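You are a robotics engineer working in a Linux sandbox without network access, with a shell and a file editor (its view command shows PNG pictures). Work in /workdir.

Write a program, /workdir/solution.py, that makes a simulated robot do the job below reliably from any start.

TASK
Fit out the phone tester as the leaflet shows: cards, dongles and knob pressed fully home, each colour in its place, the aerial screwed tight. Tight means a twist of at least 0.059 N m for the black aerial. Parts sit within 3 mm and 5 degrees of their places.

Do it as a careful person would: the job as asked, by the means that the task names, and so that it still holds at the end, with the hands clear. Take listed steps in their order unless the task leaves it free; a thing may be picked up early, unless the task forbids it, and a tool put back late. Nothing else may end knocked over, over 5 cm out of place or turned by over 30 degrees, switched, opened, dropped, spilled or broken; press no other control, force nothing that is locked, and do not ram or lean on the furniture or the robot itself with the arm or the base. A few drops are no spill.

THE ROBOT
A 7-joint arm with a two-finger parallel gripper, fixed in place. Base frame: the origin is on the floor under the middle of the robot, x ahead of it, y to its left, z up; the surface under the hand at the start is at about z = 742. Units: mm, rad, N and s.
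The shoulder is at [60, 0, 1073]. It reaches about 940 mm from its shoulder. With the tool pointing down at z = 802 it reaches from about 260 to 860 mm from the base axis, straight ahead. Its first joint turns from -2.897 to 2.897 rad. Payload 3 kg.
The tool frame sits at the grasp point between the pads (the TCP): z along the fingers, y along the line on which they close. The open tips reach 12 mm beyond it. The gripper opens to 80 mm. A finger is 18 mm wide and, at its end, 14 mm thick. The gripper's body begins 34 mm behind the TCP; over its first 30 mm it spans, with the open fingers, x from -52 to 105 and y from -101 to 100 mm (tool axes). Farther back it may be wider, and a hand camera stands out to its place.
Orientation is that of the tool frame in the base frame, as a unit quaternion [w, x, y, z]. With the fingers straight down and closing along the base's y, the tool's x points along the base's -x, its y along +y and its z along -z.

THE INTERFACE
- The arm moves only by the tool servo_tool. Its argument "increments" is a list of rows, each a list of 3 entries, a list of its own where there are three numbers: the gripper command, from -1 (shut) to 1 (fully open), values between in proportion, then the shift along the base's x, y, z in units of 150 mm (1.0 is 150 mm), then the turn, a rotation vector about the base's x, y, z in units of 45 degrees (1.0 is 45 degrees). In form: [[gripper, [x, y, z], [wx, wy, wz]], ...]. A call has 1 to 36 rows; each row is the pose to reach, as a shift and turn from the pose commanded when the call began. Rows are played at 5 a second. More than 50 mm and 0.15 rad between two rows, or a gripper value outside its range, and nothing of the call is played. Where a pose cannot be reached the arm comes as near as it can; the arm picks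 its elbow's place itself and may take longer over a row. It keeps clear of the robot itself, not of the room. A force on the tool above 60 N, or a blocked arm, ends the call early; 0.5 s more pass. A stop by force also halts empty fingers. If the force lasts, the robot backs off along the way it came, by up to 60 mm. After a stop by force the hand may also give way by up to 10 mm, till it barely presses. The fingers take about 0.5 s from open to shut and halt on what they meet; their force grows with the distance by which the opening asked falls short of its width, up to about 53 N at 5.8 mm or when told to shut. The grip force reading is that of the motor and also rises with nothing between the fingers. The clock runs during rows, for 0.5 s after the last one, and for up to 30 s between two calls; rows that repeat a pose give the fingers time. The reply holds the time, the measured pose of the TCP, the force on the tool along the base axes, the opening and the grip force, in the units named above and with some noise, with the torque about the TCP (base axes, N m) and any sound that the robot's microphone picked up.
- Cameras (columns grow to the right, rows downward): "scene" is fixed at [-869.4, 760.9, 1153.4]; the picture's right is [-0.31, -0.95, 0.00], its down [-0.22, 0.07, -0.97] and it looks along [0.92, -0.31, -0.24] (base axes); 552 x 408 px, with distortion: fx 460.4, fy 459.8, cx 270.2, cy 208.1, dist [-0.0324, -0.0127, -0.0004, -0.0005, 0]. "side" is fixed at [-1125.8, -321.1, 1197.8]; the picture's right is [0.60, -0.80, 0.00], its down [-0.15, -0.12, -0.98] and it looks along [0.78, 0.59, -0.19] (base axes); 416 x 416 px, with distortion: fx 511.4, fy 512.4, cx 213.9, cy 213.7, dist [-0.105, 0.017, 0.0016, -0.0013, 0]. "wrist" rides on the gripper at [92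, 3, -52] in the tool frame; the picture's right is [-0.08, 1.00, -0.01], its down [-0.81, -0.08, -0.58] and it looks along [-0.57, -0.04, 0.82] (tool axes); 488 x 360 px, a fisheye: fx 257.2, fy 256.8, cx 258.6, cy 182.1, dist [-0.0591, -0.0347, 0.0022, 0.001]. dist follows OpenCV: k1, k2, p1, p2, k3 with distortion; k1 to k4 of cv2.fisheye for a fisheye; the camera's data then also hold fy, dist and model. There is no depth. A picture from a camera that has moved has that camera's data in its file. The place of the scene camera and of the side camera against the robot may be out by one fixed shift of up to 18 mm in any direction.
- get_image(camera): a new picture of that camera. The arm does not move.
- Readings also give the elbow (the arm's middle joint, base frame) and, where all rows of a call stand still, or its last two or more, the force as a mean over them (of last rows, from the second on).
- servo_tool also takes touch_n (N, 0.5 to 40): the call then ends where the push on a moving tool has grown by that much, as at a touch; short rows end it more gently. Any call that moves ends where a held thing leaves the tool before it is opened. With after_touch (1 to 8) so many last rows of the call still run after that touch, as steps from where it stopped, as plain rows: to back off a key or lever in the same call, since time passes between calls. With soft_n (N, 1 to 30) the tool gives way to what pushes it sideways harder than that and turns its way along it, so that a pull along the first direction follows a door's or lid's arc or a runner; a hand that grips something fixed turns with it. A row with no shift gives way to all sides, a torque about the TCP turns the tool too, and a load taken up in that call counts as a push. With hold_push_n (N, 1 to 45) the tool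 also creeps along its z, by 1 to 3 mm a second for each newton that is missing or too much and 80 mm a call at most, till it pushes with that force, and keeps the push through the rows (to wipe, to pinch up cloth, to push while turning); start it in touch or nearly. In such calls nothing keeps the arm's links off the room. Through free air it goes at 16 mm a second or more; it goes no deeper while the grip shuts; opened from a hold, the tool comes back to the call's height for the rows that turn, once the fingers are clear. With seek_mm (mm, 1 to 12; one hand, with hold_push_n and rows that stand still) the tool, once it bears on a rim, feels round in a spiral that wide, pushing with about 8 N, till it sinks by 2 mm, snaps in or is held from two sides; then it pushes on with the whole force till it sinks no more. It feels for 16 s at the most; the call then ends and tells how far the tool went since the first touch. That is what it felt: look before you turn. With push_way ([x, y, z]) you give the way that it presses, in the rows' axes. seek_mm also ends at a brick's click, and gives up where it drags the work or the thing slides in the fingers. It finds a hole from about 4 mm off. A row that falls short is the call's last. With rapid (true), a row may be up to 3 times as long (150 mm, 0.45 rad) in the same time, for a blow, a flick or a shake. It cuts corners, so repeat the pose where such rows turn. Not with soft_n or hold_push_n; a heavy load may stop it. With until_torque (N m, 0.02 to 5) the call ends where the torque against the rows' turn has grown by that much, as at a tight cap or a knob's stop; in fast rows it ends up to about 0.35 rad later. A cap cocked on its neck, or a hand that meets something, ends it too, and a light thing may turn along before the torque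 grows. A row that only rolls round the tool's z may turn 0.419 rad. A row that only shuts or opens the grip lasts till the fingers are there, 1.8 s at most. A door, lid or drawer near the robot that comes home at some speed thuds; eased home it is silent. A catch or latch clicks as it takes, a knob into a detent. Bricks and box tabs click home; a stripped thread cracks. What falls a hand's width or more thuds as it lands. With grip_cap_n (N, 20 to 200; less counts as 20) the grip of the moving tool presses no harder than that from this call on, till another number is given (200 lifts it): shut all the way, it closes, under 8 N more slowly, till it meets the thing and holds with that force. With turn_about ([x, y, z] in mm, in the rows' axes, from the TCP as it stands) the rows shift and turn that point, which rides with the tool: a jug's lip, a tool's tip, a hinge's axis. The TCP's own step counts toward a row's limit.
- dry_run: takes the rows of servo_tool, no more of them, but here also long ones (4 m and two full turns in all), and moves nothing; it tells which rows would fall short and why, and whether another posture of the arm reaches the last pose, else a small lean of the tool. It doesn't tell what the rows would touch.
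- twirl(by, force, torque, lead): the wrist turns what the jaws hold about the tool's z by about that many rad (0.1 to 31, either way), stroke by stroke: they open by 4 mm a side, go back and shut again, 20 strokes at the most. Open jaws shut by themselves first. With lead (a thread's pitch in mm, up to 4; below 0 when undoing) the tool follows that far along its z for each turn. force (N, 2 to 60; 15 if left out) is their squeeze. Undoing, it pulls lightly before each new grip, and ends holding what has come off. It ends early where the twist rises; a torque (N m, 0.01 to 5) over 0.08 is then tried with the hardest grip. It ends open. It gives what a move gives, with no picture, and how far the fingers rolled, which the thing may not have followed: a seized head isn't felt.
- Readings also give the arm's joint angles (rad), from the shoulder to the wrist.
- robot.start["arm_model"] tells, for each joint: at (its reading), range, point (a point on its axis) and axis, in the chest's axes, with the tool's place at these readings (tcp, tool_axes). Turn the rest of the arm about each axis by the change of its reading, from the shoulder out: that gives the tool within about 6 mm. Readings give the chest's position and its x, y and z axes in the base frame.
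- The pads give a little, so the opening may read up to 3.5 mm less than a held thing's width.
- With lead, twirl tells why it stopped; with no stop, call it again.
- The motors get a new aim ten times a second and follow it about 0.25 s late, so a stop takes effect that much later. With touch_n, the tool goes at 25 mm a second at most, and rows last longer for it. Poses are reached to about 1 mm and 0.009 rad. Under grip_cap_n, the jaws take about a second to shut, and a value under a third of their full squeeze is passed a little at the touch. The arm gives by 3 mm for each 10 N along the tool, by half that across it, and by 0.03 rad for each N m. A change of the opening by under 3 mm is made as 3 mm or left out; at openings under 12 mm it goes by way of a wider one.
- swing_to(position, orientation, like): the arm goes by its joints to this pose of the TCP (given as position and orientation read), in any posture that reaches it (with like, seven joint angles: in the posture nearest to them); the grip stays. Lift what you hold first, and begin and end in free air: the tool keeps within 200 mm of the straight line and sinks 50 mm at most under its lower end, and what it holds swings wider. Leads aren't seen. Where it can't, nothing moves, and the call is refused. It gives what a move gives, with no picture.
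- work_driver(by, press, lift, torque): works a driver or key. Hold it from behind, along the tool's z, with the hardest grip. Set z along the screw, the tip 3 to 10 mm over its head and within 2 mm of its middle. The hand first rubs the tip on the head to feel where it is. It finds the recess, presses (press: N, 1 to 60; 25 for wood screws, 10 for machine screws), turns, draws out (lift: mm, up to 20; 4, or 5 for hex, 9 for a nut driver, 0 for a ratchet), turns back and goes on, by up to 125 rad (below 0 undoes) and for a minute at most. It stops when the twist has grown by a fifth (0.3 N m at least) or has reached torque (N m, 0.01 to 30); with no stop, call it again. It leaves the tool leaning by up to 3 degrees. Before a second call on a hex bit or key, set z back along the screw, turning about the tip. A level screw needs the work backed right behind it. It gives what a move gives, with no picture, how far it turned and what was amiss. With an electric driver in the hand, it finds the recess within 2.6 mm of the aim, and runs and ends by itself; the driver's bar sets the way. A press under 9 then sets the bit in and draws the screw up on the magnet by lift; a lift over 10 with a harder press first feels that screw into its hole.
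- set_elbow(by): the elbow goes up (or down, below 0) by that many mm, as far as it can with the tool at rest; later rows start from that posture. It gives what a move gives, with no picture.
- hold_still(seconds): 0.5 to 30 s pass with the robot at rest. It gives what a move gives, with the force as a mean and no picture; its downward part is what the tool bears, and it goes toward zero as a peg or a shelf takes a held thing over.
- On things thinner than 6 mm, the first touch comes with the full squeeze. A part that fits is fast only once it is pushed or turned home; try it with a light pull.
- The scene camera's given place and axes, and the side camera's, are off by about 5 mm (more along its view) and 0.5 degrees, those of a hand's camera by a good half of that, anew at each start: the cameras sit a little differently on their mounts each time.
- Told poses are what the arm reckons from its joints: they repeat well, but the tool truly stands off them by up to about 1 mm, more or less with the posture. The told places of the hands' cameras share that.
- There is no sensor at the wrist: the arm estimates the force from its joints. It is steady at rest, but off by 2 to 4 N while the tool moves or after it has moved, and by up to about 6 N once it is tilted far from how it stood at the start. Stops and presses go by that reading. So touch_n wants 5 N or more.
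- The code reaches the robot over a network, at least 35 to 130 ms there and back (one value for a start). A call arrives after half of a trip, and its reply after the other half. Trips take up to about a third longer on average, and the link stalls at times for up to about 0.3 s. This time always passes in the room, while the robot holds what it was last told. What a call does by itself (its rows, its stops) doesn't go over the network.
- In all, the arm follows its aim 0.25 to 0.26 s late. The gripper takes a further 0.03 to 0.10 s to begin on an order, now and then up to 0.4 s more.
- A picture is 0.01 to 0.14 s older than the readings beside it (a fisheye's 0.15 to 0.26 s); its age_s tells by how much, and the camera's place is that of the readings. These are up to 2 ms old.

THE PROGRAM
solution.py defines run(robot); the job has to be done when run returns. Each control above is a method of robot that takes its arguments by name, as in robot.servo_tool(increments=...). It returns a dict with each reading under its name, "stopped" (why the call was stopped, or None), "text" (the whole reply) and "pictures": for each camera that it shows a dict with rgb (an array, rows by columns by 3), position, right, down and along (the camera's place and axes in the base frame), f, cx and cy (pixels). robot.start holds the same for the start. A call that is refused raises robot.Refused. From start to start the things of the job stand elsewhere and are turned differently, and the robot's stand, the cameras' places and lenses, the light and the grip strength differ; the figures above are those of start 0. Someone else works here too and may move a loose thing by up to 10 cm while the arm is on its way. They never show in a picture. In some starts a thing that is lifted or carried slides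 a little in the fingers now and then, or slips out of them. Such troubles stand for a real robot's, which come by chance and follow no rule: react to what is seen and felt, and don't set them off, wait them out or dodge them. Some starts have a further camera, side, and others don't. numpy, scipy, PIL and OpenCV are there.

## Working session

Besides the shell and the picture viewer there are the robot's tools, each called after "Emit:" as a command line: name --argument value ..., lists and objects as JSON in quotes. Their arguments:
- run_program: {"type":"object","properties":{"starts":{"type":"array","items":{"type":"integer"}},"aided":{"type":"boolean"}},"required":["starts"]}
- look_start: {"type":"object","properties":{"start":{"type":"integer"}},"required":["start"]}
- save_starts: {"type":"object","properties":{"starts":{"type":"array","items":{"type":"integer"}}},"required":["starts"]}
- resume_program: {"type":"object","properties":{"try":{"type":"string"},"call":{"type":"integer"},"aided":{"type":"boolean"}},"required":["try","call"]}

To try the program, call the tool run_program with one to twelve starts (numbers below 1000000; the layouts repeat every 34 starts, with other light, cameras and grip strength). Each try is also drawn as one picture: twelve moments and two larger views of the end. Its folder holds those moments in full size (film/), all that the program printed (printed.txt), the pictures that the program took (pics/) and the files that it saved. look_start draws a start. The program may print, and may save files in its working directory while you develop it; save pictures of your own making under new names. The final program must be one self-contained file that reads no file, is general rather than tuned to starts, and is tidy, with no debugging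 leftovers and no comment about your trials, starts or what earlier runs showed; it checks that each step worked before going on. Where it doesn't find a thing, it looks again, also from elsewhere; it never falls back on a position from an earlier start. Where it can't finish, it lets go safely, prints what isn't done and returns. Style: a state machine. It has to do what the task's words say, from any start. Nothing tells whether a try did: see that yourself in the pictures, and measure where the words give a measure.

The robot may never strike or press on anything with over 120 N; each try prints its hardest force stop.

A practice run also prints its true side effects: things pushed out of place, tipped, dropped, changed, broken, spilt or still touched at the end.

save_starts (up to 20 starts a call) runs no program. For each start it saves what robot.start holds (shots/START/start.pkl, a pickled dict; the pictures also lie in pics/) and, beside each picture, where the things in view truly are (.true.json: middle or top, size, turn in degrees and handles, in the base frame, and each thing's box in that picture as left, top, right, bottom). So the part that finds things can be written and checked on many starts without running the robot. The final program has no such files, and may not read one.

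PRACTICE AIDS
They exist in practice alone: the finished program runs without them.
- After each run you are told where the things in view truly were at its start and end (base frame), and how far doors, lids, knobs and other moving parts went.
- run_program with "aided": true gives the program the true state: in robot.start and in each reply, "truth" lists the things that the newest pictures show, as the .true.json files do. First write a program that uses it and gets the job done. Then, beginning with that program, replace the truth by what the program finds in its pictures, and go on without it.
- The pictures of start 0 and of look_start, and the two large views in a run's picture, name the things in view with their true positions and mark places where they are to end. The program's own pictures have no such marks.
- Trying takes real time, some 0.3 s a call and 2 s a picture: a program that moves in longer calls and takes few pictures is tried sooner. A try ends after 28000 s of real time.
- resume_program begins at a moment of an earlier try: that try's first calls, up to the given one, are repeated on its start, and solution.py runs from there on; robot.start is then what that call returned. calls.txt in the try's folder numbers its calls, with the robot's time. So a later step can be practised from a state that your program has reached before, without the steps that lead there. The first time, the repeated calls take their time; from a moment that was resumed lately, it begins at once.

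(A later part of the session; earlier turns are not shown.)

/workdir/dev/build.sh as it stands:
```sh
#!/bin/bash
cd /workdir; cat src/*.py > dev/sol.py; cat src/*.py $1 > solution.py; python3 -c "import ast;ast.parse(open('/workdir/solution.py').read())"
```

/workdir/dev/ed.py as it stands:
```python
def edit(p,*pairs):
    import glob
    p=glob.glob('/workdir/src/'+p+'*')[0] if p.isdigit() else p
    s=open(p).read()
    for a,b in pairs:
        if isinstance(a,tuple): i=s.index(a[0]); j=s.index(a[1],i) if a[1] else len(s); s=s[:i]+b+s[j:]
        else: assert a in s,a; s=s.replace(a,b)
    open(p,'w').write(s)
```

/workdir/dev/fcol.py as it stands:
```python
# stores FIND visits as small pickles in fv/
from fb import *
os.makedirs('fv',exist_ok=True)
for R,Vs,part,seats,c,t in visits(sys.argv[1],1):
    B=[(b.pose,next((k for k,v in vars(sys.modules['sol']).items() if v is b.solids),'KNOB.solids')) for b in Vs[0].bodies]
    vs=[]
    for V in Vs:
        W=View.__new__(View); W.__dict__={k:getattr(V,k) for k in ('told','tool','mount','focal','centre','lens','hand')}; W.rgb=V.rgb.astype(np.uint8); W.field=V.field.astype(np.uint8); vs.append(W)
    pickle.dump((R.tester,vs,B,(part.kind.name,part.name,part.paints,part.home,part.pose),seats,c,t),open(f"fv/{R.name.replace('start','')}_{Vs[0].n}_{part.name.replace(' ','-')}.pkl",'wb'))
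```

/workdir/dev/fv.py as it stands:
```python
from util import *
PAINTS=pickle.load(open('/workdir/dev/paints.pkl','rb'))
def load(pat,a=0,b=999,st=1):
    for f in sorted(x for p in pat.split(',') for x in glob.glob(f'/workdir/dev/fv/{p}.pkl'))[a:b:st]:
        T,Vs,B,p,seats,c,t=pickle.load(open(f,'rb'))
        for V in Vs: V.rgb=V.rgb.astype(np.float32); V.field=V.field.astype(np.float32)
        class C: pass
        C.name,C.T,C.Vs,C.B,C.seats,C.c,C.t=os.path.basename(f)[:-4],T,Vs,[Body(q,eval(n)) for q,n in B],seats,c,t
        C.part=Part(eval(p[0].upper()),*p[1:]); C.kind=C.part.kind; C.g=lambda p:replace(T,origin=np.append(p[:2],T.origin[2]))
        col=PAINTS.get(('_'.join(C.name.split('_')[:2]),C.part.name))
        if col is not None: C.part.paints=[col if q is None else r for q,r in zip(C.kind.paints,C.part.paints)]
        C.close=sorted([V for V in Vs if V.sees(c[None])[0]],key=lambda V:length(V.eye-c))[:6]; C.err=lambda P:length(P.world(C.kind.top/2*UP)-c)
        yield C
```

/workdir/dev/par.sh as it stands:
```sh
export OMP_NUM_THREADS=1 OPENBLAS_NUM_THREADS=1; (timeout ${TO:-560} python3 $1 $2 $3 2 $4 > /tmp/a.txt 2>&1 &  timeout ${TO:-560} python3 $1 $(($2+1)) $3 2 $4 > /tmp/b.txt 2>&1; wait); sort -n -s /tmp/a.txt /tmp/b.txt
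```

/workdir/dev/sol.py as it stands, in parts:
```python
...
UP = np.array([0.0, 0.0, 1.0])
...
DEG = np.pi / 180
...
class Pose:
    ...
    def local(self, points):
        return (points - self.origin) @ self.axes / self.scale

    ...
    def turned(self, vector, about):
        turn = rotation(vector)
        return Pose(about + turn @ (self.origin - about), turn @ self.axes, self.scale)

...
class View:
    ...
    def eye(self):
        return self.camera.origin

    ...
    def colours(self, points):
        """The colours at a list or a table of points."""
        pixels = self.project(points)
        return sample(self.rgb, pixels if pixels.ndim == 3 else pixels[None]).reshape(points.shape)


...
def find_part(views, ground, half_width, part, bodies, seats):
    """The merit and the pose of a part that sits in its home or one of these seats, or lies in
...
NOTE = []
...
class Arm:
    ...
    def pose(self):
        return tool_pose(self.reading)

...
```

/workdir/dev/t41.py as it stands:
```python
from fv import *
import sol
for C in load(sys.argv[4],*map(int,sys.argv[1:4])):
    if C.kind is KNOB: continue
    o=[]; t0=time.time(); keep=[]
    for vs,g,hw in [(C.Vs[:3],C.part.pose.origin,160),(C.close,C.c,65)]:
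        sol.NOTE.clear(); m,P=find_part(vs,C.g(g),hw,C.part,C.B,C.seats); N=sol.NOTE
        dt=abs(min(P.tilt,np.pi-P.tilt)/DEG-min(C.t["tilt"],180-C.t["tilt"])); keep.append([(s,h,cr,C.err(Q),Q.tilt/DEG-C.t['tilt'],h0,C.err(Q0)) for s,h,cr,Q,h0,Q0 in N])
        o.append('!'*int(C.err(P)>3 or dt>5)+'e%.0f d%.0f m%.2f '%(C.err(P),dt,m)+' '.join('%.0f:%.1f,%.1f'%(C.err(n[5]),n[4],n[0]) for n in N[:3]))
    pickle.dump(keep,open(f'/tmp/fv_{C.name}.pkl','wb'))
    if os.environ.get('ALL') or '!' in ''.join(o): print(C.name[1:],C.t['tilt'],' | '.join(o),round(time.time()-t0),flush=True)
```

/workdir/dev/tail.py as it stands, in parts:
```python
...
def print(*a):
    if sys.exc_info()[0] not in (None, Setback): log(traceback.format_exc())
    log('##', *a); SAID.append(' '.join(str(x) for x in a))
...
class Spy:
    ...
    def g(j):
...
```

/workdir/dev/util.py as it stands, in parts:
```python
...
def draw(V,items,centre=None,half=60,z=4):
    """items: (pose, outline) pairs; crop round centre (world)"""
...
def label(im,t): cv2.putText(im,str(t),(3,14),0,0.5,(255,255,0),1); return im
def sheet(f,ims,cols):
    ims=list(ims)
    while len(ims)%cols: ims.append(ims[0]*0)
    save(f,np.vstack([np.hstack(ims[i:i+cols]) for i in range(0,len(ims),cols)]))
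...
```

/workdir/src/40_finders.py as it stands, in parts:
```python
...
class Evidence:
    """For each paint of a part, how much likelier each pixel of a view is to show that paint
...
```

```bash
cd /workdir/dev && python3 fcol.py '026*'; ls fv | grep ^026 | wc -l; set -f; bash -f par.sh t41.py 0 99 "026_4[12]*black*,026_46*yellow*,026_46*red*"; grep -n "black card" ../runs/026_start41/log.txt | grep '#' | head -5;  grep -n "black card" ../runs/026_start42/log.txt | grep '#' | head -5
```

```text
74
26_42_59_black-card 16 !e2 d8 m0.63 125:-0.0,0.6 160:-0.0,0.7 12:0.1,0.6 | !e2 d13 m0.52 11:0.2,0.5 57:-0.1,0.0 11:0.2,0.5 26
26_41_79_black-card 86 !e200 d45 m0.22 7:0.3,0.4 116:-0.1,0.3 201:0.1,0.4 | e1 d0 m0.83 10:0.1,0.5 2:0.1,0.5 88:-0.2,0.2 30
26_46_420_yellow-dongle 90 e1 d1 m1.54 3:1.5,0.9 134:-0.1,0.2 161:-0.1,0.1 | !e5 d0 m1.39 2:1.6,0.7 83:-0.1,0.0 74:-0.2,0.1 9
50:#> plan black card pitch 0 w 7  home cpu 1
62:## CARRY black card: it slipped out of the fingers
96:## FIND black card: it was not found
112:#> found black card [ -75.2 -144.6    3.2] tilt 86 true (array([-0. ,  0.1,  0.3]), 86) [1.65]
113:#> plan black card pitch 86 w 45 shallow (array([ -16.5, -115.6,    1. ]), 86) cpu 4
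33:#> plan black card pitch 0 w 7  home cpu 1
45:## CARRY black card: it slipped out of the fingers
81:## FIND black card: it was not found
94:#> found black card [-182.7    3.5   31.5] tilt 16 true (array([-0.9,  0.5, -0.5]), 16) [0.75]
95:#> plan black card pitch -7 w 7  home cpu 3
```

```bash
cd /workdir/dev && cat t40.py fv.py t45.py; sed -n 1,30p fb.py
```

```text
from fv import *
ims=[]
for C in load(sys.argv[1]):
    print(C.name,C.T.local(C.c),C.t['tilt'],np.round(C.part.paints[0]),[length(C.c-s.pose.world(C.kind.top/2*UP)).round() for s in [C.part.home]+C.seats]); r=[label(draw(V,[],C.c,40,2),C.name[4:]) for V in C.close[:4]]; ims+=r+[r[0]*0]*(4-len(r))
sheet('/workdir/v/a.png',ims,8)
from util import *
PAINTS=pickle.load(open('/workdir/dev/paints.pkl','rb'))
def load(pat,a=0,b=999,st=1):
    for f in sorted(x for p in pat.split(',') for x in glob.glob(f'/workdir/dev/fv/{p}.pkl'))[a:b:st]:
        T,Vs,B,p,seats,c,t=pickle.load(open(f,'rb'))
        for V in Vs: V.rgb=V.rgb.astype(np.float32); V.field=V.field.astype(np.float32)
        class C: pass
        C.name,C.T,C.Vs,C.B,C.seats,C.c,C.t=os.path.basename(f)[:-4],T,Vs,[Body(q,eval(n)) for q,n in B],seats,c,t
        C.part=Part(eval(p[0].upper()),*p[1:]); C.kind=C.part.kind; C.g=lambda p:replace(T,origin=np.append(p[:2],T.origin[2]))
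        col=PAINTS.get(('_'.join(C.name.split('_')[:2]),C.part.name))
        if col is not None: C.part.paints=[col if q is None else r for q,r in zip(C.kind.paints,C.part.paints)]
        C.close=sorted([V for V in Vs if V.sees(c[None])[0]],key=lambda V:length(V.eye-c))[:6]; C.err=lambda P:length(P.world(C.kind.top/2*UP)-c)
        yield C
from fv import *
ims=[]
for C in load(sys.argv[1]):
    for V in C.close[:int(sys.argv[2])]:
        ims.append(label(draw(V,[],C.c,50,1.5),C.name[4:])); E=Evidence(V,C.g(C.c),C.part.paints,C.B); W=copy.copy(V); H=len(V.rgb)
        e=E.images[:H]; W.rgb=np.clip(np.dstack([e*170,e*170,-e*60]),0,255); ims.append(draw(W,[],C.c,50,1.5))
    print(C.name,C.T.local(C.c).round(),C.part.paints[0].round(),[V.colours(C.c[None])[0].round() for V in C.close[:2]])
sheet('/workdir/v/a.png',ims,8)
# FIND benchmark: groups of recorded views per visit
from util import *
def visits(pat,most=2):
    for R in runs(pat):
        G={}; cnt=Counter()
        for V in R.of('FIND'): G.setdefault(V.visit,[]).append(V)
        for Vs in G.values():
            V=Vs[0]; t=next((W.truth[V.part] for W in Vs if V.part in W.truth),None)
            if not t or len(Vs)<6: continue
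            c=np.array(t['centre'],float); key=V.part,tuple((c/10).round()); cnt[key]+=1
            if cnt[key]>most: continue
            k=V.kind; part=Part(k,V.part,V.paints,Place(V.home,k.turns,k.mouth-k.home),V.pose)
            seats=[Place(R.racks[k.name].child((0,y,k.rest)),2,k.rack[0].high[2]-k.rest) for y in SEATS] if k.rack else []
            if k is AERIAL: seats=[Place(b.pose.child(5*UP),24,0) for b in V.bodies if b.solids is AERIAL_STAND]
            yield R,Vs,part,seats,c,t
def ground(R,p): return replace(R.tester,origin=np.append(p[:2],R.tester.origin[2]))
if __name__=='__main__':
    ims=[]
    want=[('021_start4','black card'),('021_start22','yellow dongle'),('021_start13','black card'),('021_start0','yellow dongle'),('021_start22','white dongle')]
    for R,Vs,part,seats,c,t in visits('021*',1):
        if (R.name,part.name) in want:
            print(R.name,part.name,R.tester.local(c),t['tilt']); ims+=[draw(V,[],c,50,2) for V in Vs[:6]]
    sheet('/workdir/v/a.png',ims,6)
```

```bash
cd /workdir/dev && cat > t51.py <<'E'
from fv import *
ims=[]
for C in load(sys.argv[1]):
    for V in C.Vs[:6]:
        ims.append(label(draw(V,[],C.c,50,1.5),C.name[4:]))
    for V in C.Vs[:6]:
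        E=Evidence(V,C.g(C.c),C.part.paints,C.B); W=copy.copy(V); H=len(V.rgb)
        e=E.images[:H]; W.rgb=np.clip(np.dstack([e*170,e*170,-e*60]),0,255); ims.append(draw(W,[],C.c,50,1.5))
    print(C.name,C.T.local(C.c).round(),C.T.local(C.part.pose.origin).round(),C.part.paints[0].round(),[V.colours(C.c[None])[0].round() for V in C.close[:2]])
sheet('/workdir/v/a.png',ims,6)
E
python3 t51.py "026_41_79*,026_42_59*,026_46_420*"
```

```text
026_41_79_black-card [ -75. -145.    3.] [-192.  -87.   12.] [41. 36. 35.] [array([77., 66., 65.], dtype=float32), array([83., 78., 79.], dtype=float32)]
026_42_59_black-card [-182.    3.   32.] [-182.    4.   13.] [35. 32. 32.] [array([33., 28., 27.], dtype=float32), array([11., 10., 10.], dtype=float32)]
026_46_420_yellow-dongle [ 29. -15.  36.] [ 38. -17.  67.] [174. 130.  30.] [array([186., 139.,  31.], dtype=float32), array([223., 177.,  76.], dtype=float32)]
```

View /workdir/v/a.png

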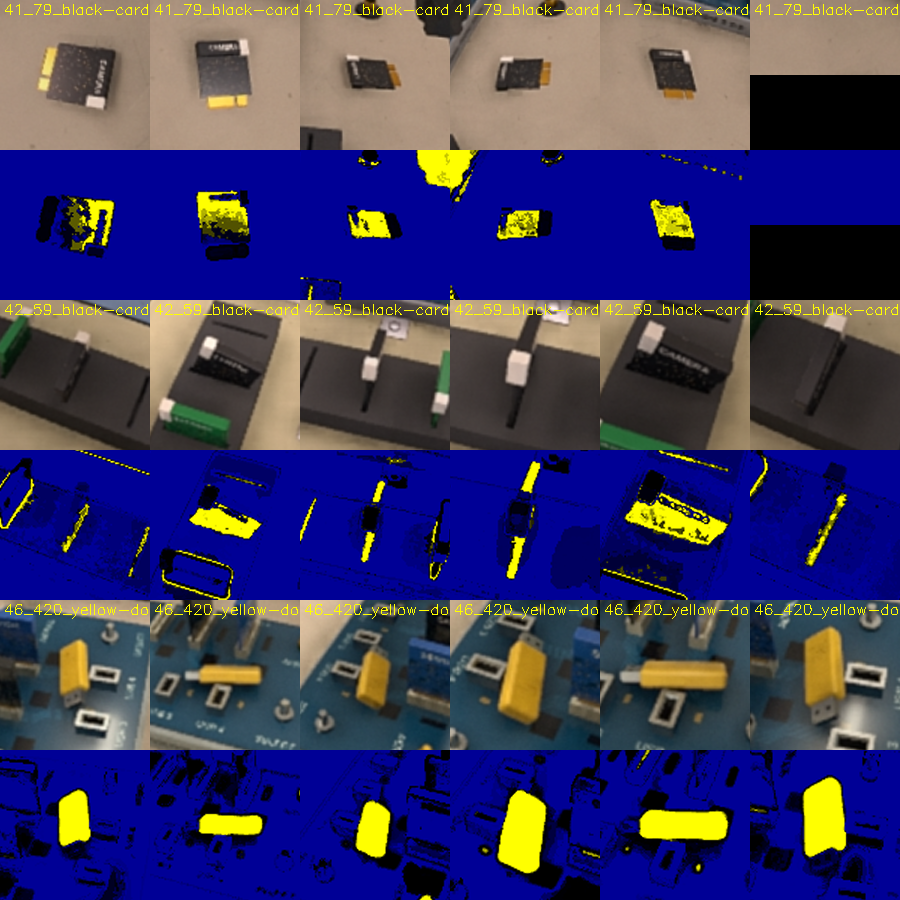

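```bash
cd /workdir/dev && cat > t52.py <<'E'
from fv import *
import sol
for C in load(sys.argv[1]):
    vs,g,hw=(C.close,C.c,65) if len(sys.argv)<3 else (C.Vs[:3],C.part.pose.origin,160)
    sol.NOTE.clear(); m,P=find_part(vs,C.g(g),hw,C.part,C.B,C.seats); print(C.name,m,C.T.scale)
    for s,h,cr,Q,h0,Q0 in sol.NOTE[:18]: print('  s%.2f h%.2f cr%.2f err%.1f tilt%d x-up%d y-up%d | h0 %.2f err%.1f'%(s,h,cr,C.err(Q),Q.tilt/DEG,*np.arcsin(Q.axes[2,:2])/DEG,h0,C.err(Q0)))
E
python3 t52.py "026_46_420*"; python3 t52.py "026_41_79*" 1 | head -8
```

```text
026_46_420_yellow-dongle 1.3936067348106733 1.0174728141297706
  s0.67 h1.41 cr0.00 err5.5 tilt89 x-up14 y-up75 | h0 1.57 err2.4
  s0.00 h-0.14 cr0.00 err82.5 tilt160 x-up-14 y-up12 | h0 -0.14 err82.5
  s0.13 h-0.16 cr0.00 err73.2 tilt170 x-up-4 y-up-8 | h0 -0.16 err74.3
  s0.70 h1.42 cr-0.00 err5.6 tilt90 x-up10 y-up79 | h0 1.41 err5.5
  s0.60 h1.06 cr-0.00 err10.6 tilt89 x-up9 y-up-80 | h0 1.05 err10.4
  s0.60 h1.06 cr-0.00 err10.6 tilt89 x-up-9 y-up79 | h0 1.05 err10.4
  s0.69 h1.42 cr-0.00 err5.5 tilt91 x-up-11 y-up-78 | h0 1.40 err5.5
  s0.64 h1.40 cr0.12 err5.1 tilt89 x-up0 y-up89 | h0 1.37 err5.8
  s0.53 h1.00 cr0.12 err10.2 tilt90 x-up0 y-up-89 | h0 0.99 err10.5
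026_41_79_black-card 0.22066817655696633 0.9737336732906932
  s0.37 h-0.09 cr0.00 err5.3 tilt83 x-up-50 y-up39 | h0 0.27 err7.4
  s0.32 h-0.19 cr0.00 err117.3 tilt29 x-up0 y-up29 | h0 -0.08 err115.9
  s0.42 h-0.02 cr0.00 err200.4 tilt47 x-up-5 y-up46 | h0 0.08 err201.0
  s0.50 h-1.38 cr0.00 err183.3 tilt20 x-up19 y-up-2 | h0 -1.55 err182.9
  s0.40 h-1.49 cr0.00 err196.1 tilt27 x-up-27 y-up1 | h0 -1.59 err198.7
  s0.40 h-1.49 cr0.00 err196.1 tilt22 x-up22 y-up2 | h0 -1.61 err198.7
  s0.42 h-1.46 cr0.00 err181.4 tilt23 x-up-23 y-up2 | h0 -1.55 err182.9/workdir/dev/t52.py:6: RuntimeWarning: invalid value encountered in arcsin
  for s,h,cr,Q,h0,Q0 in sol.NOTE[:18]: print('  s%.2f h%.2f cr%.2f err%.1f tilt%d x-up%d y-up%d | h0 %.2f err%.1f'%(s,h,cr,C.err(Q),Q.tilt/DEG,*np.arcsin(Q.axes[2,:2])/DEG,h0,C.err(Q0)))
Traceback (most recent call last):
  File "/workdir/dev/t52.py", line 6, in <module>
    for s,h,cr,Q,h0,Q0 in sol.NOTE[:18]: print('  s%.2f h%.2f cr%.2f err%.1f tilt%d x-up%d y-up%d | h0 %.2f err%.1f'%(s,h,cr,C.err(Q),Q.tilt/DEG,*np.arcsin(Q.axes[2,:2])/DEG,h0,C.err(Q0)))
                                               ~~~~~~~~~~~~~~~~~~~~~~~~~~~~~~~~~~~~~~~~~~~~~~~~~~~~~~~~~~~~~~~~~~~~~^~~~~~~~~~~~~~~~~~~~~~~~~~~~~~~~~~~~~~~~~~~~~~~~~~~~~~~~~~~~~~~~~~~~~~~
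ValueError: cannot convert float NaN to integer
```

```bash
cd /workdir/dev && python3 - <<'E'
from ed import edit
edit('40',
("""    alike = [rough.turned(np.pi * axis, middle) for axis in (np.zeros(3), *rough.axes.T)]
""","""    alike = [rough.turned(np.pi * rough.axes @ turn, middle) for turn in (0 * UP, *np.eye(3), UP / 2)]
"""))
E
cd .. && dev/build.sh dev/tail.py; cd dev; set -f; TO=570 bash -f par.sh t41.py 0 99 "026_*"
```

```text
26_41_79_black-card 86 !e200 d45 m0.22 7:0.3,0.4 116:-0.1,0.3 201:0.1,0.4 | e1 d0 m0.83 10:0.1,0.5 2:0.1,0.5 88:-0.2,0.2 31
26_42_59_black-card 16 !e2 d8 m0.63 125:-0.0,0.6 160:-0.0,0.7 12:0.1,0.6 | !e2 d13 m0.52 11:0.2,0.5 57:-0.1,0.0 11:0.2,0.5 28
26_45_275_white-dongle 90 !e4 d6 m1.25 1:1.4,0.7 1:1.4,0.8 122:-0.3,0.5 | e2 d0 m1.50 2:1.3,0.7 2:1.3,0.7 1:1.3,0.7 11
26_46_420_yellow-dongle 90 e1 d1 m1.54 3:1.5,0.9 134:-0.1,0.2 161:-0.1,0.1 | !e5 d0 m1.39 2:1.6,0.7 83:-0.1,0.0 74:-0.2,0.1 10
26_37_298_aerial 91 !e3 d1 m1.20 3:1.1,0.7 3:1.0,0.7 153:-0.1,0.3 | !e3 d1 m1.26 2:1.1,0.6 3:1.1,0.7 9:0.6,0.5 12
26_45_455_aerial 91 !e893 d17 m0.40 843:-0.1,0.2 892:0.2,0.5 1011:-0.1,0.5 | !e1008 d86 m-0.03 799:-0.1,0.0 866:-0.2,0.3 846:-0.2,0.0 21
```

```bash
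cd /workdir/dev && cat > t52.py <<'E'
from fv import *
import sol
for C in load(sys.argv[1]):
    vs,g,hw=(C.close,C.c,65) if len(sys.argv)<3 else (C.Vs[:3],C.part.pose.origin,160)
    sol.NOTE.clear(); m,P=find_part(vs,C.g(g),hw,C.part,C.B,C.seats); print(C.name,m,C.T.scale)
    for i,(s,h,cr,Q,h0,Q0) in enumerate(sol.NOTE[:14]):
        if i>6: print(i,'  s%.2f h%.2f cr%.2f err%.1f tilt%d x-up%d y-up%d | h0 %.2f err%.1f'%(s,h,cr,C.err(Q),Q.tilt/DEG,*np.arcsin(.999*Q.axes[2,:2])/DEG,h0,C.err(Q0)))
    sheet('/workdir/v/a.png',[draw(V,[(sol.NOTE[i][3],C.kind.whole_outline)],C.c,40,2) for i in (8,12) for V in vs],6)
E
python3 t52.py "026_46_420*"
```

```text
026_46_420_yellow-dongle 1.3936067348106733 1.0174728141297706
7   s0.59 h1.15 cr-0.00 err2.0 tilt90 x-up71 y-up-18 | h0 1.05 err5.5
8   s0.64 h1.40 cr0.12 err5.1 tilt89 x-up0 y-up87 | h0 1.37 err5.8
9   s0.53 h1.00 cr0.12 err10.2 tilt90 x-up0 y-up-87 | h0 0.99 err10.5
10   s0.53 h1.00 cr0.12 err10.2 tilt90 x-up0 y-up87 | h0 0.99 err10.5
11   s0.65 h1.39 cr0.12 err5.2 tilt89 x-up0 y-up-87 | h0 1.36 err5.8
12   s0.54 h0.88 cr0.12 err3.9 tilt89 x-up87 y-up0 | h0 0.83 err2.1
13   s0.29 h-2.12 cr0.17 err109.3 tilt1 x-up0 y-up0 | h0 -2.11 err109.6
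```

View /workdir/v/a.png

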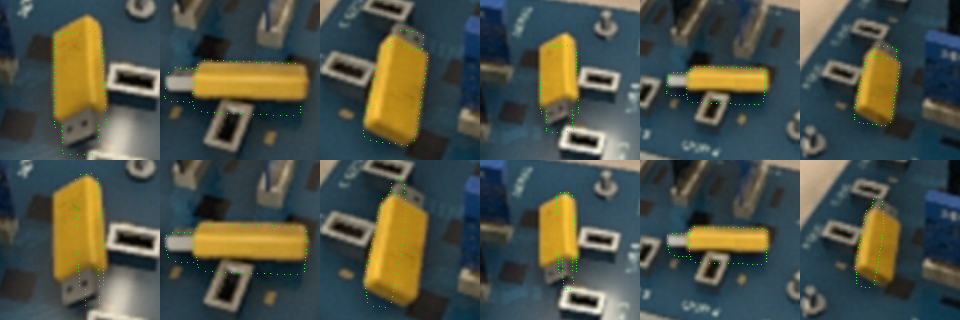

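```bash
cd /workdir/dev && python3 - <<'E'
from ed import edit
edit('40',
("""    alike = [rough.turned(np.pi * rough.axes @ turn, middle) for turn in (0 * UP, *np.eye(3), UP / 2)]
""","""    alike = [rough.turned(np.pi * rough.axes @ turn, middle)
             for turn in (0 * UP, UP / 4, UP / 2, -UP / 4, *np.eye(3))]
"""))
E
cd .. && dev/build.sh dev/tail.py; cd dev; set -f; TO=570 bash -f par.sh t41.py 0 99 "026_46_420*,$(cat hard.txt)"
```

```text
21_1_199_yellow-dongle 90 !e81 d28 m0.47 319:0.2,0.8 79:0.1,0.6 104:0.3,0.5 | e1 d0 m1.32 5:1.1,0.7 4:1.1,0.7 10:0.8,0.6 17
21_22_299_orange-dongle 114 !e10 d1 m1.46 2:1.7,0.7 171:-0.1,0.5 111:0.0,0.3 | !e10 d0 m1.44 2:1.6,0.7 73:-0.1,0.3 93:-0.9,0.3 12
25_27_711_white-dongle 90 e2 d0 m1.10 7:0.7,0.5 167:0.0,0.3 156:-0.1,0.6 | !e18 d0 m0.64 19:0.4,0.4 18:0.4,0.3 19:0.4,0.5 20
```

```bash
cd /workdir && sed -i "s/^DROP = .*/DROP = {}  # {'card':.25,'dongle':.35,'knob':.8,'aerial':.7}; MOST_SETBACKS = 5; MOST_STEPS = 45/" dev/tail.py && dev/build.sh dev/tail.py && cd dev && bash par.sh sim.py 0 34 | grep -i -E "fail|noroute|error|^7 |^23 "
```

```text
7 d33:25E knob:-35 6
23 d23:20E FAIL d32 there is no room to grasp it 3
```

Emit:
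run_program --starts '[69,70,71,72,73,74,75,76,77,91,99,102]' --aided true

```text
start 69: the program ran to its end; ended at 653 s after 329 calls; force stops 1, the hardest at 60 N; side effects: none; picture: runs/031_start69/film.png
truly, at the start (base frame, mm): green test card middle [296.0, 708.0, 763.0], turned -104.0 degrees; red test card middle [262.0, 568.0, 763.0], turned 76.0 degrees; black test card middle [284.0, 661.0, 763.0], turned 76.0 degrees; blue test card middle [273.0, 615.0, 763.0], turned 76.0 degrees; yellow dongle middle [655.0, 621.0, 766.0], turned -104.0 degrees; orange dongle middle [644.0, 575.0, 766.0], turned 76.0 degrees; white dongle middle [622.0, 481.0, 766.0], turned 76.0 degrees; purple dongle middle [633.0, 528.0, 766.0], turned -104.0 degrees; black aerial middle [463.0, 476.0, 779.0], turned 2.0 degrees; silver knob middle [594.0, 396.0, 742.0], turned -43.0 degrees
truly, at the end (base frame, mm): green test card middle [398.0, 662.0, 788.0], turned -14.0 degrees; red test card middle [435.0, 653.0, 787.0], turned -14.0 degrees; black test card middle [472.0, 645.0, 788.0], turned -14.0 degrees; blue test card middle [508.0, 636.0, 787.0], turned -14.0 degrees; yellow dongle middle [383.0, 597.0, 788.0], turned 166.0 degrees; orange dongle middle [419.0, 587.0, 787.0], turned -13.0 degrees; white dongle middle [456.0, 579.0, 788.0], turned -14.0 degrees; purple dongle middle [492.0, 570.0, 787.0], turned 167.0 degrees; black aerial middle [552.0, 631.0, 808.0], turned 111.0 degrees; silver knob middle [536.0, 564.0, 773.0], turned 47.0 degrees; tester leaflet middle [648.0, 812.0, 867.0], turned -18.0 degrees; duster middle [804.0, 512.0, 754.0], its own corners [[839.0, 515.0, 734.0], [797.0, 600.0, 735.0],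 [845.0, 575.0, 754.0], [807.0, 407.0, 734.0]], 19% lying open
1 setbacks;  ['The tester is fitted out.']

start 70: the program ran to its end; ended at 527 s after 265 calls; force stops 0; side effects: none; picture: runs/031_start70/film.png
truly, at the start (base frame, mm): green test card middle [470.0, 408.0, 765.0], turned 52.0 degrees; red test card middle [524.0, 477.0, 765.0], turned 52.0 degrees; black test card middle [551.0, 512.0, 765.0], turned -128.0 degrees; blue test card middle [497.0, 443.0, 765.0], turned 52.0 degrees; yellow dongle middle [842.0, 282.0, 768.0], turned -128.0 degrees; orange dongle middle [814.0, 248.0, 768.0], turned 52.0 degrees; white dongle middle [760.0, 179.0, 768.0], turned 52.0 degrees; purple dongle middle [787.0, 213.0, 768.0], turned -128.0 degrees; black aerial middle [613.0, 235.0, 780.0], turned -35.0 degrees; silver knob middle [645.0, 480.0, 745.0], turned -33.0 degrees
truly, at the end (base frame, mm): green test card middle [633.0, 426.0, 787.0], turned -38.0 degrees; red test card middle [660.0, 404.0, 787.0], turned -38.0 degrees; black test card middle [687.0, 383.0, 787.0], turned -38.0 degrees; blue test card middle [714.0, 362.0, 787.0], turned -38.0 degrees; yellow dongle middle [595.0, 378.0, 787.0], turned 142.0 degrees; orange dongle middle [622.0, 356.0, 787.0], turned -38.0 degrees; white dongle middle [649.0, 335.0, 788.0], turned -38.0 degrees; purple dongle middle [676.0, 313.0, 787.0], turned 142.0 degrees; black aerial middle [749.0, 341.0, 806.0], turned 64.0 degrees; silver knob middle [710.0, 292.0, 774.0], turned 59.0 degrees; tester leaflet middle [908.0, 504.0, 865.0], turned -55.0 degrees; duster middle [935.0, 126.0, 759.0], its own corners [[967.0, 113.0, 739.0], [965.0, 208.0, 739.0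], [998.0, 165.0, 759.0], [893.0, 29.0, 739.0]], 19% lying open
0 setbacks;  ['The tester is fitted out.']

start 71: the program ran to its end; ended at 513 s after 250 calls; force stops 0; side effects: none; picture: runs/031_start71/film.png
truly, at the start (base frame, mm): green test card middle [109.0, 578.0, 764.0], turned 92.0 degrees; red test card middle [110.0, 535.0, 764.0], turned -88.0 degrees; black test card middle [108.0, 621.0, 764.0], turned -88.0 degrees; blue test card middle [112.0, 491.0, 764.0], turned -88.0 degrees; yellow dongle middle [477.0, 632.0, 766.0], turned 92.0 degrees; purple dongle middle [480.0, 546.0, 766.0], turned 92.0 degrees; white dongle middle [481.0, 503.0, 766.0], turned 92.0 degrees; orange dongle middle [479.0, 589.0, 766.0], turned 92.0 degrees; black aerial middle [338.0, 443.0, 778.0], turned 2.0 degrees; silver knob middle [543.0, 479.0, 745.0], turned 60.0 degrees
truly, at the end (base frame, mm): green test card middle [227.0, 608.0, 785.0], turned 2.0 degrees; red test card middle [260.0, 609.0, 786.0], turned 2.0 degrees; black test card middle [294.0, 610.0, 785.0], turned 2.0 degrees; blue test card middle [328.0, 611.0, 785.0], turned 2.0 degrees; yellow dongle middle [228.0, 548.0, 786.0], turned 1.0 degrees; purple dongle middle [262.0, 549.0, 785.0], turned 2.0 degrees; white dongle middle [296.0, 549.0, 786.0], turned 2.0 degrees; orange dongle middle [330.0, 551.0, 785.0], turned -178.0 degrees; black aerial middle [367.0, 618.0, 804.0], turned -66.0 degrees; silver knob middle [369.0, 556.0, 773.0], turned 135.0 degrees; tester leaflet middle [262.0, 839.0, 861.0], turned 6.0 degrees; duster middle [650.0, 574.0, 758.0], its own corners [[682.0, 586.0, 738.0], [619.0, 656.0, 738.0], [673.0, 645.0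, 758.0], [680.0, 473.0, 738.0]], 19% lying open
0 setbacks;  ['The tester is fitted out.']

start 72: the program ran to its end; ended at 554 s after 291 calls; force stops 0; side effects: none; picture: runs/031_start72/film.png
truly, at the start (base frame, mm): green test card middle [428.0, 643.0, 766.0], turned -144.0 degrees; red test card middle [319.0, 562.0, 766.0], turned 36.0 degrees; black test card middle [355.0, 589.0, 766.0], turned -144.0 degrees; blue test card middle [391.0, 615.0, 766.0], turned -144.0 degrees; yellow dongle middle [611.0, 318.0, 768.0], turned 36.0 degrees; orange dongle middle [575.0, 291.0, 768.0], turned 36.0 degrees; white dongle middle [538.0, 264.0, 768.0], turned 36.0 degrees; purple dongle middle [647.0, 345.0, 768.0], turned 36.0 degrees; black aerial middle [410.0, 350.0, 781.0], turned -54.0 degrees; silver knob middle [523.0, 570.0, 746.0], turned 47.0 degrees
truly, at the end (base frame, mm): green test card middle [482.0, 539.0, 790.0], turned -54.0 degrees; red test card middle [503.0, 510.0, 788.0], turned -54.0 degrees; black test card middle [524.0, 482.0, 788.0], turned -54.0 degrees; blue test card middle [545.0, 454.0, 789.0], turned -54.0 degrees; yellow dongle middle [431.0, 501.0, 788.0], turned -53.0 degrees; orange dongle middle [452.0, 473.0, 788.0], turned -54.0 degrees; white dongle middle [473.0, 444.0, 788.0], turned -54.0 degrees; purple dongle middle [494.0, 416.0, 788.0], turned -54.0 degrees; black aerial middle [574.0, 424.0, 808.0], turned 52.0 degrees; silver knob middle [522.0, 385.0, 775.0], turned -29.0 degrees; tester leaflet middle [722.0, 645.0, 871.0], turned -40.0 degrees; duster middle [695.0, 168.0, 759.0], its own corners [[723.0, 148.0, 739.0], [745.0, 240.0, 739.0], [767.0, 190.0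, 759.0], [629.0, 86.0, 739.0]], 19% lying open
1 setbacks;  ['The tester is fitted out.']

start 73: the program ran to its end; ended at 590 s after 302 calls; force stops 0; side effects: none; picture: runs/031_start73/film.png
truly, at the start (base frame, mm): green test card middle [239.0, 549.0, 760.0], turned 78.0 degrees; red test card middle [219.0, 458.0, 760.0], turned 78.0 degrees; black test card middle [248.0, 595.0, 760.0], turned -102.0 degrees; blue test card middle [229.0, 504.0, 760.0], turned 78.0 degrees; yellow dongle middle [591.0, 427.0, 762.0], turned 78.0 degrees; orange dongle middle [601.0, 472.0, 762.0], turned 78.0 degrees; white dongle middle [581.0, 381.0, 762.0], turned 78.0 degrees; purple dongle middle [610.0, 518.0, 762.0], turned 78.0 degrees; black aerial middle [429.0, 362.0, 775.0], turned -12.0 degrees; silver knob middle [362.0, 350.0, 739.0], turned 92.0 degrees
truly, at the end (base frame, mm): green test card middle [354.0, 553.0, 783.0], turned -12.0 degrees; red test card middle [390.0, 545.0, 783.0], turned -12.0 degrees; black test card middle [426.0, 538.0, 783.0], turned -12.0 degrees; blue test card middle [462.0, 530.0, 783.0], turned -12.0 degrees; yellow dongle middle [340.0, 488.0, 784.0], turned -12.0 degrees; orange dongle middle [376.0, 481.0, 783.0], turned -12.0 degrees; white dongle middle [413.0, 474.0, 783.0], turned -12.0 degrees; purple dongle middle [448.0, 465.0, 783.0], turned -12.0 degrees; black aerial middle [505.0, 527.0, 803.0], turned 74.0 degrees; silver knob middle [491.0, 461.0, 770.0], turned -163.0 degrees; tester leaflet middle [515.0, 781.0, 863.0], turned -5.0 degrees; duster middle [762.0, 415.0, 752.0], its own corners [[797.0, 418.0, 731.0], [752.0, 502.0, 732.0], [802.0, 478.0,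 752.0], [768.0, 310.0, 731.0]], 19% lying open
1 setbacks;  ['The tester is fitted out.']

start 74: the program ran to its end; ended at 600 s after 298 calls; force stops 0; side effects: none; picture: runs/031_start74/film.png
truly, at the start (base frame, mm): green test card middle [26.0, 646.0, 774.0], turned -87.0 degrees; red test card middle [28.0, 599.0, 774.0], turned 93.0 degrees; black test card middle [24.0, 692.0, 774.0], turned 93.0 degrees; blue test card middle [22.0, 740.0, 774.0], turned 93.0 degrees; yellow dongle middle [396.0, 662.0, 777.0], turned 93.0 degrees; orange dongle middle [394.0, 709.0, 777.0], turned 93.0 degrees; white dongle middle [398.0, 615.0, 777.0], turned 93.0 degrees; purple dongle middle [392.0, 756.0, 777.0], turned 93.0 degrees; black aerial middle [252.0, 568.0, 790.0], turned 4.0 degrees; silver knob middle [377.0, 568.0, 753.0], turned 106.0 degrees
truly, at the end (base frame, mm): green test card middle [135.0, 725.0, 798.0], turned 3.0 degrees; red test card middle [172.0, 726.0, 798.0], turned 3.0 degrees; black test card middle [209.0, 728.0, 798.0], turned 3.0 degrees; blue test card middle [246.0, 730.0, 798.0], turned 3.0 degrees; yellow dongle middle [139.0, 659.0, 798.0], turned 3.0 degrees; orange dongle middle [175.0, 662.0, 797.0], turned 3.0 degrees; white dongle middle [212.0, 662.0, 798.0], turned 3.0 degrees; purple dongle middle [249.0, 664.0, 798.0], turned -177.0 degrees; black aerial middle [288.0, 738.0, 818.0], turned -6.0 degrees; silver knob middle [291.0, 671.0, 784.0], turned -164.0 degrees; tester leaflet middle [230.0, 950.0, 870.0], turned 18.0 degrees; duster middle [565.0, 694.0, 766.0], its own corners [[597.0, 706.0, 746.0], [533.0, 776.0, 747.0], [587.0, 766.0, 766.0], [597.0, 594.0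, 746.0]], 19% lying open
0 setbacks;  ['The tester is fitted out.']

start 75: the program ran to its end; ended at 581 s after 308 calls; force stops 0; side effects: none; picture: runs/031_start75/film.png
truly, at the start (base frame, mm): green test card middle [183.0, 633.0, 773.0], turned 94.0 degrees; red test card middle [180.0, 677.0, 773.0], turned -86.0 degrees; black test card middle [190.0, 544.0, 773.0], turned 94.0 degrees; blue test card middle [187.0, 589.0, 773.0], turned 94.0 degrees; yellow dongle middle [559.0, 571.0, 776.0], turned -86.0 degrees; orange dongle middle [552.0, 660.0, 776.0], turned 94.0 degrees; white dongle middle [556.0, 615.0, 776.0], turned -86.0 degrees; purple dongle middle [549.0, 705.0, 776.0], turned 94.0 degrees; black aerial middle [418.0, 507.0, 788.0], turned 4.0 degrees
truly, at the end (base frame, mm): green test card middle [297.0, 668.0, 796.0], turned 4.0 degrees; red test card middle [332.0, 670.0, 796.0], turned 4.0 degrees; black test card middle [367.0, 674.0, 796.0], turned 4.0 degrees; blue test card middle [402.0, 676.0, 796.0], turned 4.0 degrees; yellow dongle middle [301.0, 606.0, 796.0], turned 4.0 degrees; orange dongle middle [336.0, 608.0, 796.0], turned -176.0 degrees; white dongle middle [371.0, 611.0, 796.0], turned 4.0 degrees; purple dongle middle [406.0, 614.0, 797.0], turned -176.0 degrees; black aerial middle [442.0, 685.0, 815.0], turned -94.0 degrees; silver knob middle [447.0, 621.0, 783.0], turned 92.0 degrees; tester leaflet middle [356.0, 930.0, 888.0], turned -11.0 degrees; duster middle [724.0, 651.0, 767.0], its own corners [[756.0, 664.0, 746.0], [690.0, 732.0, 747.0], [744.0, 723.0, 767.0], [758.0, 552.0, 746.0]], 19% lying open
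0 setbacks;  ['The tester is fitted out.']

start 76: the program ran to its end; ended at 511 s after 244 calls; force stops 0; side effects: none; picture: runs/031_start76/film.png
truly, at the start (base frame, mm): green test card middle [92.0, 588.0, 770.0], turned 101.0 degrees; red test card middle [100.0, 541.0, 770.0], turned 101.0 degrees; black test card middle [83.0, 634.0, 770.0], turned 101.0 degrees; blue test card middle [74.0, 680.0, 770.0], turned -79.0 degrees; yellow dongle middle [464.0, 609.0, 773.0], turned 101.0 degrees; orange dongle middle [447.0, 702.0, 773.0], turned 101.0 degrees; white dongle middle [455.0, 656.0, 773.0], turned 101.0 degrees; purple dongle middle [438.0, 749.0, 773.0], turned 101.0 degrees; black aerial middle [340.0, 531.0, 786.0], turned 4.0 degrees; silver knob middle [450.0, 518.0, 749.0], turned 156.0 degrees
truly, at the end (base frame, mm): green test card middle [188.0, 682.0, 793.0], turned 11.0 degrees; red test card middle [224.0, 688.0, 793.0], turned 11.0 degrees; black test card middle [260.0, 695.0, 794.0], turned 11.0 degrees; blue test card middle [297.0, 702.0, 793.0], turned 11.0 degrees; yellow dongle middle [200.0, 617.0, 793.0], turned 10.0 degrees; orange dongle middle [236.0, 623.0, 793.0], turned 11.0 degrees; white dongle middle [273.0, 630.0, 793.0], turned 11.0 degrees; purple dongle middle [309.0, 637.0, 793.0], turned -170.0 degrees; black aerial middle [338.0, 716.0, 813.0], turned -168.0 degrees; silver knob middle [351.0, 649.0, 780.0], turned -144.0 degrees; tester leaflet middle [229.0, 879.0, 879.0], turned 11.0 degrees; duster middle [618.0, 711.0, 762.0], its own corners [[649.0, 728.0, 741.0], [575.0, 788.0, 742.0], [630.0, 785.0, 762.0], [664.0, 617.0, 741.0]], 19% lying open
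0 setbacks;  ['The tester is fitted out.']

start 77: the program ran to its end; ended at 496 s after 282 calls; force stops 0; side effects: none; picture: runs/031_start77/film.png
truly, at the start (base frame, mm): green test card middle [154.0, 642.0, 773.0], turned 92.0 degrees; red test card middle [158.0, 549.0, 773.0], turned 92.0 degrees; black test card middle [152.0, 688.0, 773.0], turned -88.0 degrees; blue test card middle [156.0, 596.0, 773.0], turned 92.0 degrees; yellow dongle middle [526.0, 611.0, 776.0], turned 92.0 degrees; purple dongle middle [522.0, 703.0, 776.0], turned 92.0 degrees; white dongle middle [524.0, 657.0, 776.0], turned 92.0 degrees; orange dongle middle [527.0, 564.0, 776.0], turned 92.0 degrees; black aerial middle [385.0, 508.0, 789.0], turned 2.0 degrees; silver knob middle [393.0, 761.0, 752.0], turned -153.0 degrees
truly, at the end (base frame, mm): green test card middle [154.0, 642.0, 773.0], turned 92.0 degrees; red test card middle [158.0, 549.0, 773.0], turned 92.0 degrees; black test card middle [152.0, 688.0, 773.0], turned -88.0 degrees; blue test card middle [156.0, 596.0, 773.0], turned 92.0 degrees; yellow dongle middle [526.0, 611.0, 776.0], turned 92.0 degrees; purple dongle middle [522.0, 703.0, 776.0], turned 92.0 degrees; white dongle middle [524.0, 657.0, 776.0], turned 92.0 degrees; orange dongle middle [527.0, 564.0, 776.0], turned 92.0 degrees; black aerial middle [385.0, 508.0, 789.0], turned 2.0 degrees; silver knob middle [393.0, 761.0, 752.0], turned -153.0 degrees; tester leaflet middle [381.0, 938.0, 869.0], turned -3.0 degrees; duster middle [695.0, 641.0, 765.0], its own corners [[727.0, 653.0, 745.0], [664.0, 723.0, 746.0], [717.0, 713.0, 765.0], [726.0, 541.0, 745.0]], 19% lying open
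10 setbacks;  ['Not done: everything.']

start 91: the program ran to its end; ended at 651 s after 358 calls; force stops 0; side effects: none; picture: runs/031_start91/film.png
truly, at the start (base frame, mm): green test card middle [497.0, 554.0, 763.0], turned 59.0 degrees; red test card middle [450.0, 474.0, 763.0], turned 59.0 degrees; black test card middle [521.0, 594.0, 763.0], turned -121.0 degrees; blue test card middle [474.0, 515.0, 763.0], turned 59.0 degrees; yellow dongle middle [792.0, 326.0, 766.0], turned 59.0 degrees; orange dongle middle [816.0, 366.0, 766.0], turned 59.0 degrees; white dongle middle [839.0, 406.0, 766.0], turned -121.0 degrees; purple dongle middle [768.0, 286.0, 766.0], turned -121.0 degrees; black aerial middle [618.0, 317.0, 779.0], turned -31.0 degrees; silver knob middle [686.0, 346.0, 742.0], turned -81.0 degrees
truly, at the end (base frame, mm): green test card middle [608.0, 520.0, 787.0], turned -31.0 degrees; red test card middle [640.0, 502.0, 787.0], turned -31.0 degrees; black test card middle [671.0, 483.0, 788.0], turned -31.0 degrees; blue test card middle [703.0, 465.0, 786.0], turned -31.0 degrees; yellow dongle middle [575.0, 464.0, 786.0], turned -31.0 degrees; orange dongle middle [607.0, 446.0, 786.0], turned 149.0 degrees; white dongle middle [839.0, 406.0, 766.0], turned -121.0 degrees; purple dongle middle [669.0, 409.0, 786.0], turned 150.0 degrees; black aerial middle [618.0, 317.0, 779.0], turned -31.0 degrees; silver knob middle [686.0, 346.0, 742.0], turned -81.0 degrees; tester leaflet middle [861.0, 640.0, 864.0], turned -11.0 degrees; duster middle [951.0, 260.0, 755.0], its own corners [[985.0, 253.0, 735.0], [969.0, 346.0, 736.0], [1009.0, 308.0, 755.0], [923.0, 159.0, 735.0]], 19% lying open
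10 setbacks;  ['Not done: white dongle, knob, aerial.']

start 99: the program ran to its end; ended at 693 s after 371 calls; force stops 0; side effects: none; picture: runs/031_start99/film.png
truly, at the start (base frame, mm): green test card middle [573.0, 452.0, 767.0], turned 51.0 degrees; red test card middle [515.0, 380.0, 767.0], turned 51.0 degrees; black test card middle [602.0, 489.0, 767.0], turned -129.0 degrees; blue test card middle [545.0, 416.0, 767.0], turned 51.0 degrees; yellow dongle middle [892.0, 259.0, 770.0], turned -129.0 degrees; purple dongle middle [834.0, 186.0, 770.0], turned -129.0 degrees; white dongle middle [805.0, 149.0, 770.0], turned 51.0 degrees; orange dongle middle [863.0, 222.0, 770.0], turned 51.0 degrees; black aerial middle [660.0, 200.0, 783.0], turned -39.0 degrees; silver knob middle [438.0, 392.0, 746.0], turned 26.0 degrees
truly, at the end (base frame, mm): green test card middle [678.0, 404.0, 790.0], turned -39.0 degrees; red test card middle [707.0, 381.0, 790.0], turned -39.0 degrees; black test card middle [736.0, 358.0, 790.0], turned -39.0 degrees; blue test card middle [765.0, 335.0, 790.0], turned -39.0 degrees; yellow dongle middle [638.0, 354.0, 790.0], turned -38.0 degrees; purple dongle middle [667.0, 330.0, 790.0], turned 141.0 degrees; white dongle middle [696.0, 308.0, 790.0], turned -38.0 degrees; orange dongle middle [725.0, 285.0, 790.0], turned -38.0 degrees; black aerial middle [802.0, 314.0, 810.0], turned 145.0 degrees; silver knob middle [760.0, 261.0, 777.0], turned 48.0 degrees; tester leaflet middle [952.0, 501.0, 879.0], turned -43.0 degrees; duster middle [982.0, 99.0, 759.0], its own corners [[1015.0, 87.0, 739.0], [1012.0, 181.0, 739.0], [1046.0, 138.0, 759.0], [940.0, 2.0, 739.0]],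 19% lying open
0 setbacks;  ['The tester is fitted out.']

start 102: the program ran to its end; ended at 637 s after 322 calls; force stops 0; side effects: none; picture: runs/031_start102/film.png
truly, at the start (base frame, mm): green test card middle [-6.0, 685.0, 771.0], turned 102.0 degrees; red test card middle [13.0, 593.0, 771.0], turned 102.0 degrees; black test card middle [-16.0, 731.0, 771.0], turned -78.0 degrees; blue test card middle [3.0, 640.0, 771.0], turned 102.0 degrees; yellow dongle middle [356.0, 762.0, 774.0], turned 102.0 degrees; orange dongle middle [346.0, 808.0, 774.0], turned -78.0 degrees; white dongle middle [366.0, 716.0, 774.0], turned 102.0 degrees; purple dongle middle [375.0, 670.0, 774.0], turned -78.0 degrees; black aerial middle [233.0, 593.0, 787.0], turned 4.0 degrees; silver knob middle [25.0, 498.0, 750.0], turned -90.0 degrees
truly, at the end (base frame, mm): green test card middle [98.0, 735.0, 795.0], turned 12.0 degrees; red test card middle [134.0, 743.0, 794.0], turned 12.0 degrees; black test card middle [170.0, 751.0, 794.0], turned 12.0 degrees; blue test card middle [206.0, 758.0, 794.0], turned 12.0 degrees; yellow dongle middle [111.0, 671.0, 794.0], turned 12.0 degrees; orange dongle middle [148.0, 679.0, 794.0], turned 12.0 degrees; white dongle middle [184.0, 686.0, 794.0], turned 12.0 degrees; purple dongle middle [219.0, 694.0, 794.0], turned -168.0 degrees; black aerial middle [247.0, 773.0, 814.0], turned 112.0 degrees; silver knob middle [261.0, 707.0, 781.0], turned -30.0 degrees; tester leaflet middle [202.0, 1008.0, 885.0], turned 9.0 degrees; duster middle [527.0, 775.0, 763.0], its own corners [[557.0, 792.0, 742.0], [483.0, 850.0, 743.0], [537.0, 849.0, 763.0], [575.0, 681.0, 742.0]], 19% lying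 open
0 setbacks;  ['The tester is fitted out.']
```

```bash
cd /workdir && python3 dev/story.py '031*' | cut -c1-300; grep -n "force on the tool passed" runs/031*/log.txt | cut -c1-260; grep -c "CHECK" runs/031*/log.txt | tr '\n' ' '
```

```text
031_start69
   black ca p0w7 slid
   green ca p0w7 IN:the arm was stopped in row 3: the force 
031_start70
031_start71
031_start72
   blue car p0w7 slid
   knob CH:noroom @-75,83,8t0(ERR2 s1.04) p-15w21
031_start73
   yellow d p0w9 PI:slip @177,-42,30t0(ERR2 s1.56) p0w9
031_start74
031_start75
031_start76
   red card p0w7 slid
031_start77
   bench IN:the knob was not found IN:the knob was not found IN:the knob was not found IN:the knob was not found IN:the knob was not found IN:the knob was not found IN:the knob was not found IN:the knob was not found IN:the knob was not found IN:the knob was not found
031_start91
   white do CH:noroom @178,49,30t0 CH:noroom*
031_start99
031_start102
runs/031_start69/log.txt:129:140 INSERT green card servo  t 238.7 [-79.6  30.5  75.9] foot[ 0.3 -0.1  1. ] F [ 0.9 -1.6 19.6] w 6.2 q7 -0.25/-0.24 el 4 stopped in row 3: the force on the tool passed its limit at 60 N (the readings are from after the stop) {'he
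runs/031_start69/log.txt:130:## INSERT green card: the arm was stopped in row 3: the force on the tool passed its limit at 60 N (the readings are from after the stop); the commanded pose is now the measured one
runs/031_start102/log.txt:7 runs/031_start69/log.txt:7 runs/031_start70/log.txt:7 runs/031_start71/log.txt:8 runs/031_start72/log.txt:7 runs/031_start73/log.txt:8 runs/031_start74/log.txt:8 runs/031_start75/log.txt:7 runs/031_start76/log.txt:7 runs/031_start77/log.txt:0 runs/031_start91/log.txt:0 runs/031_start99/log.txt:7 
```

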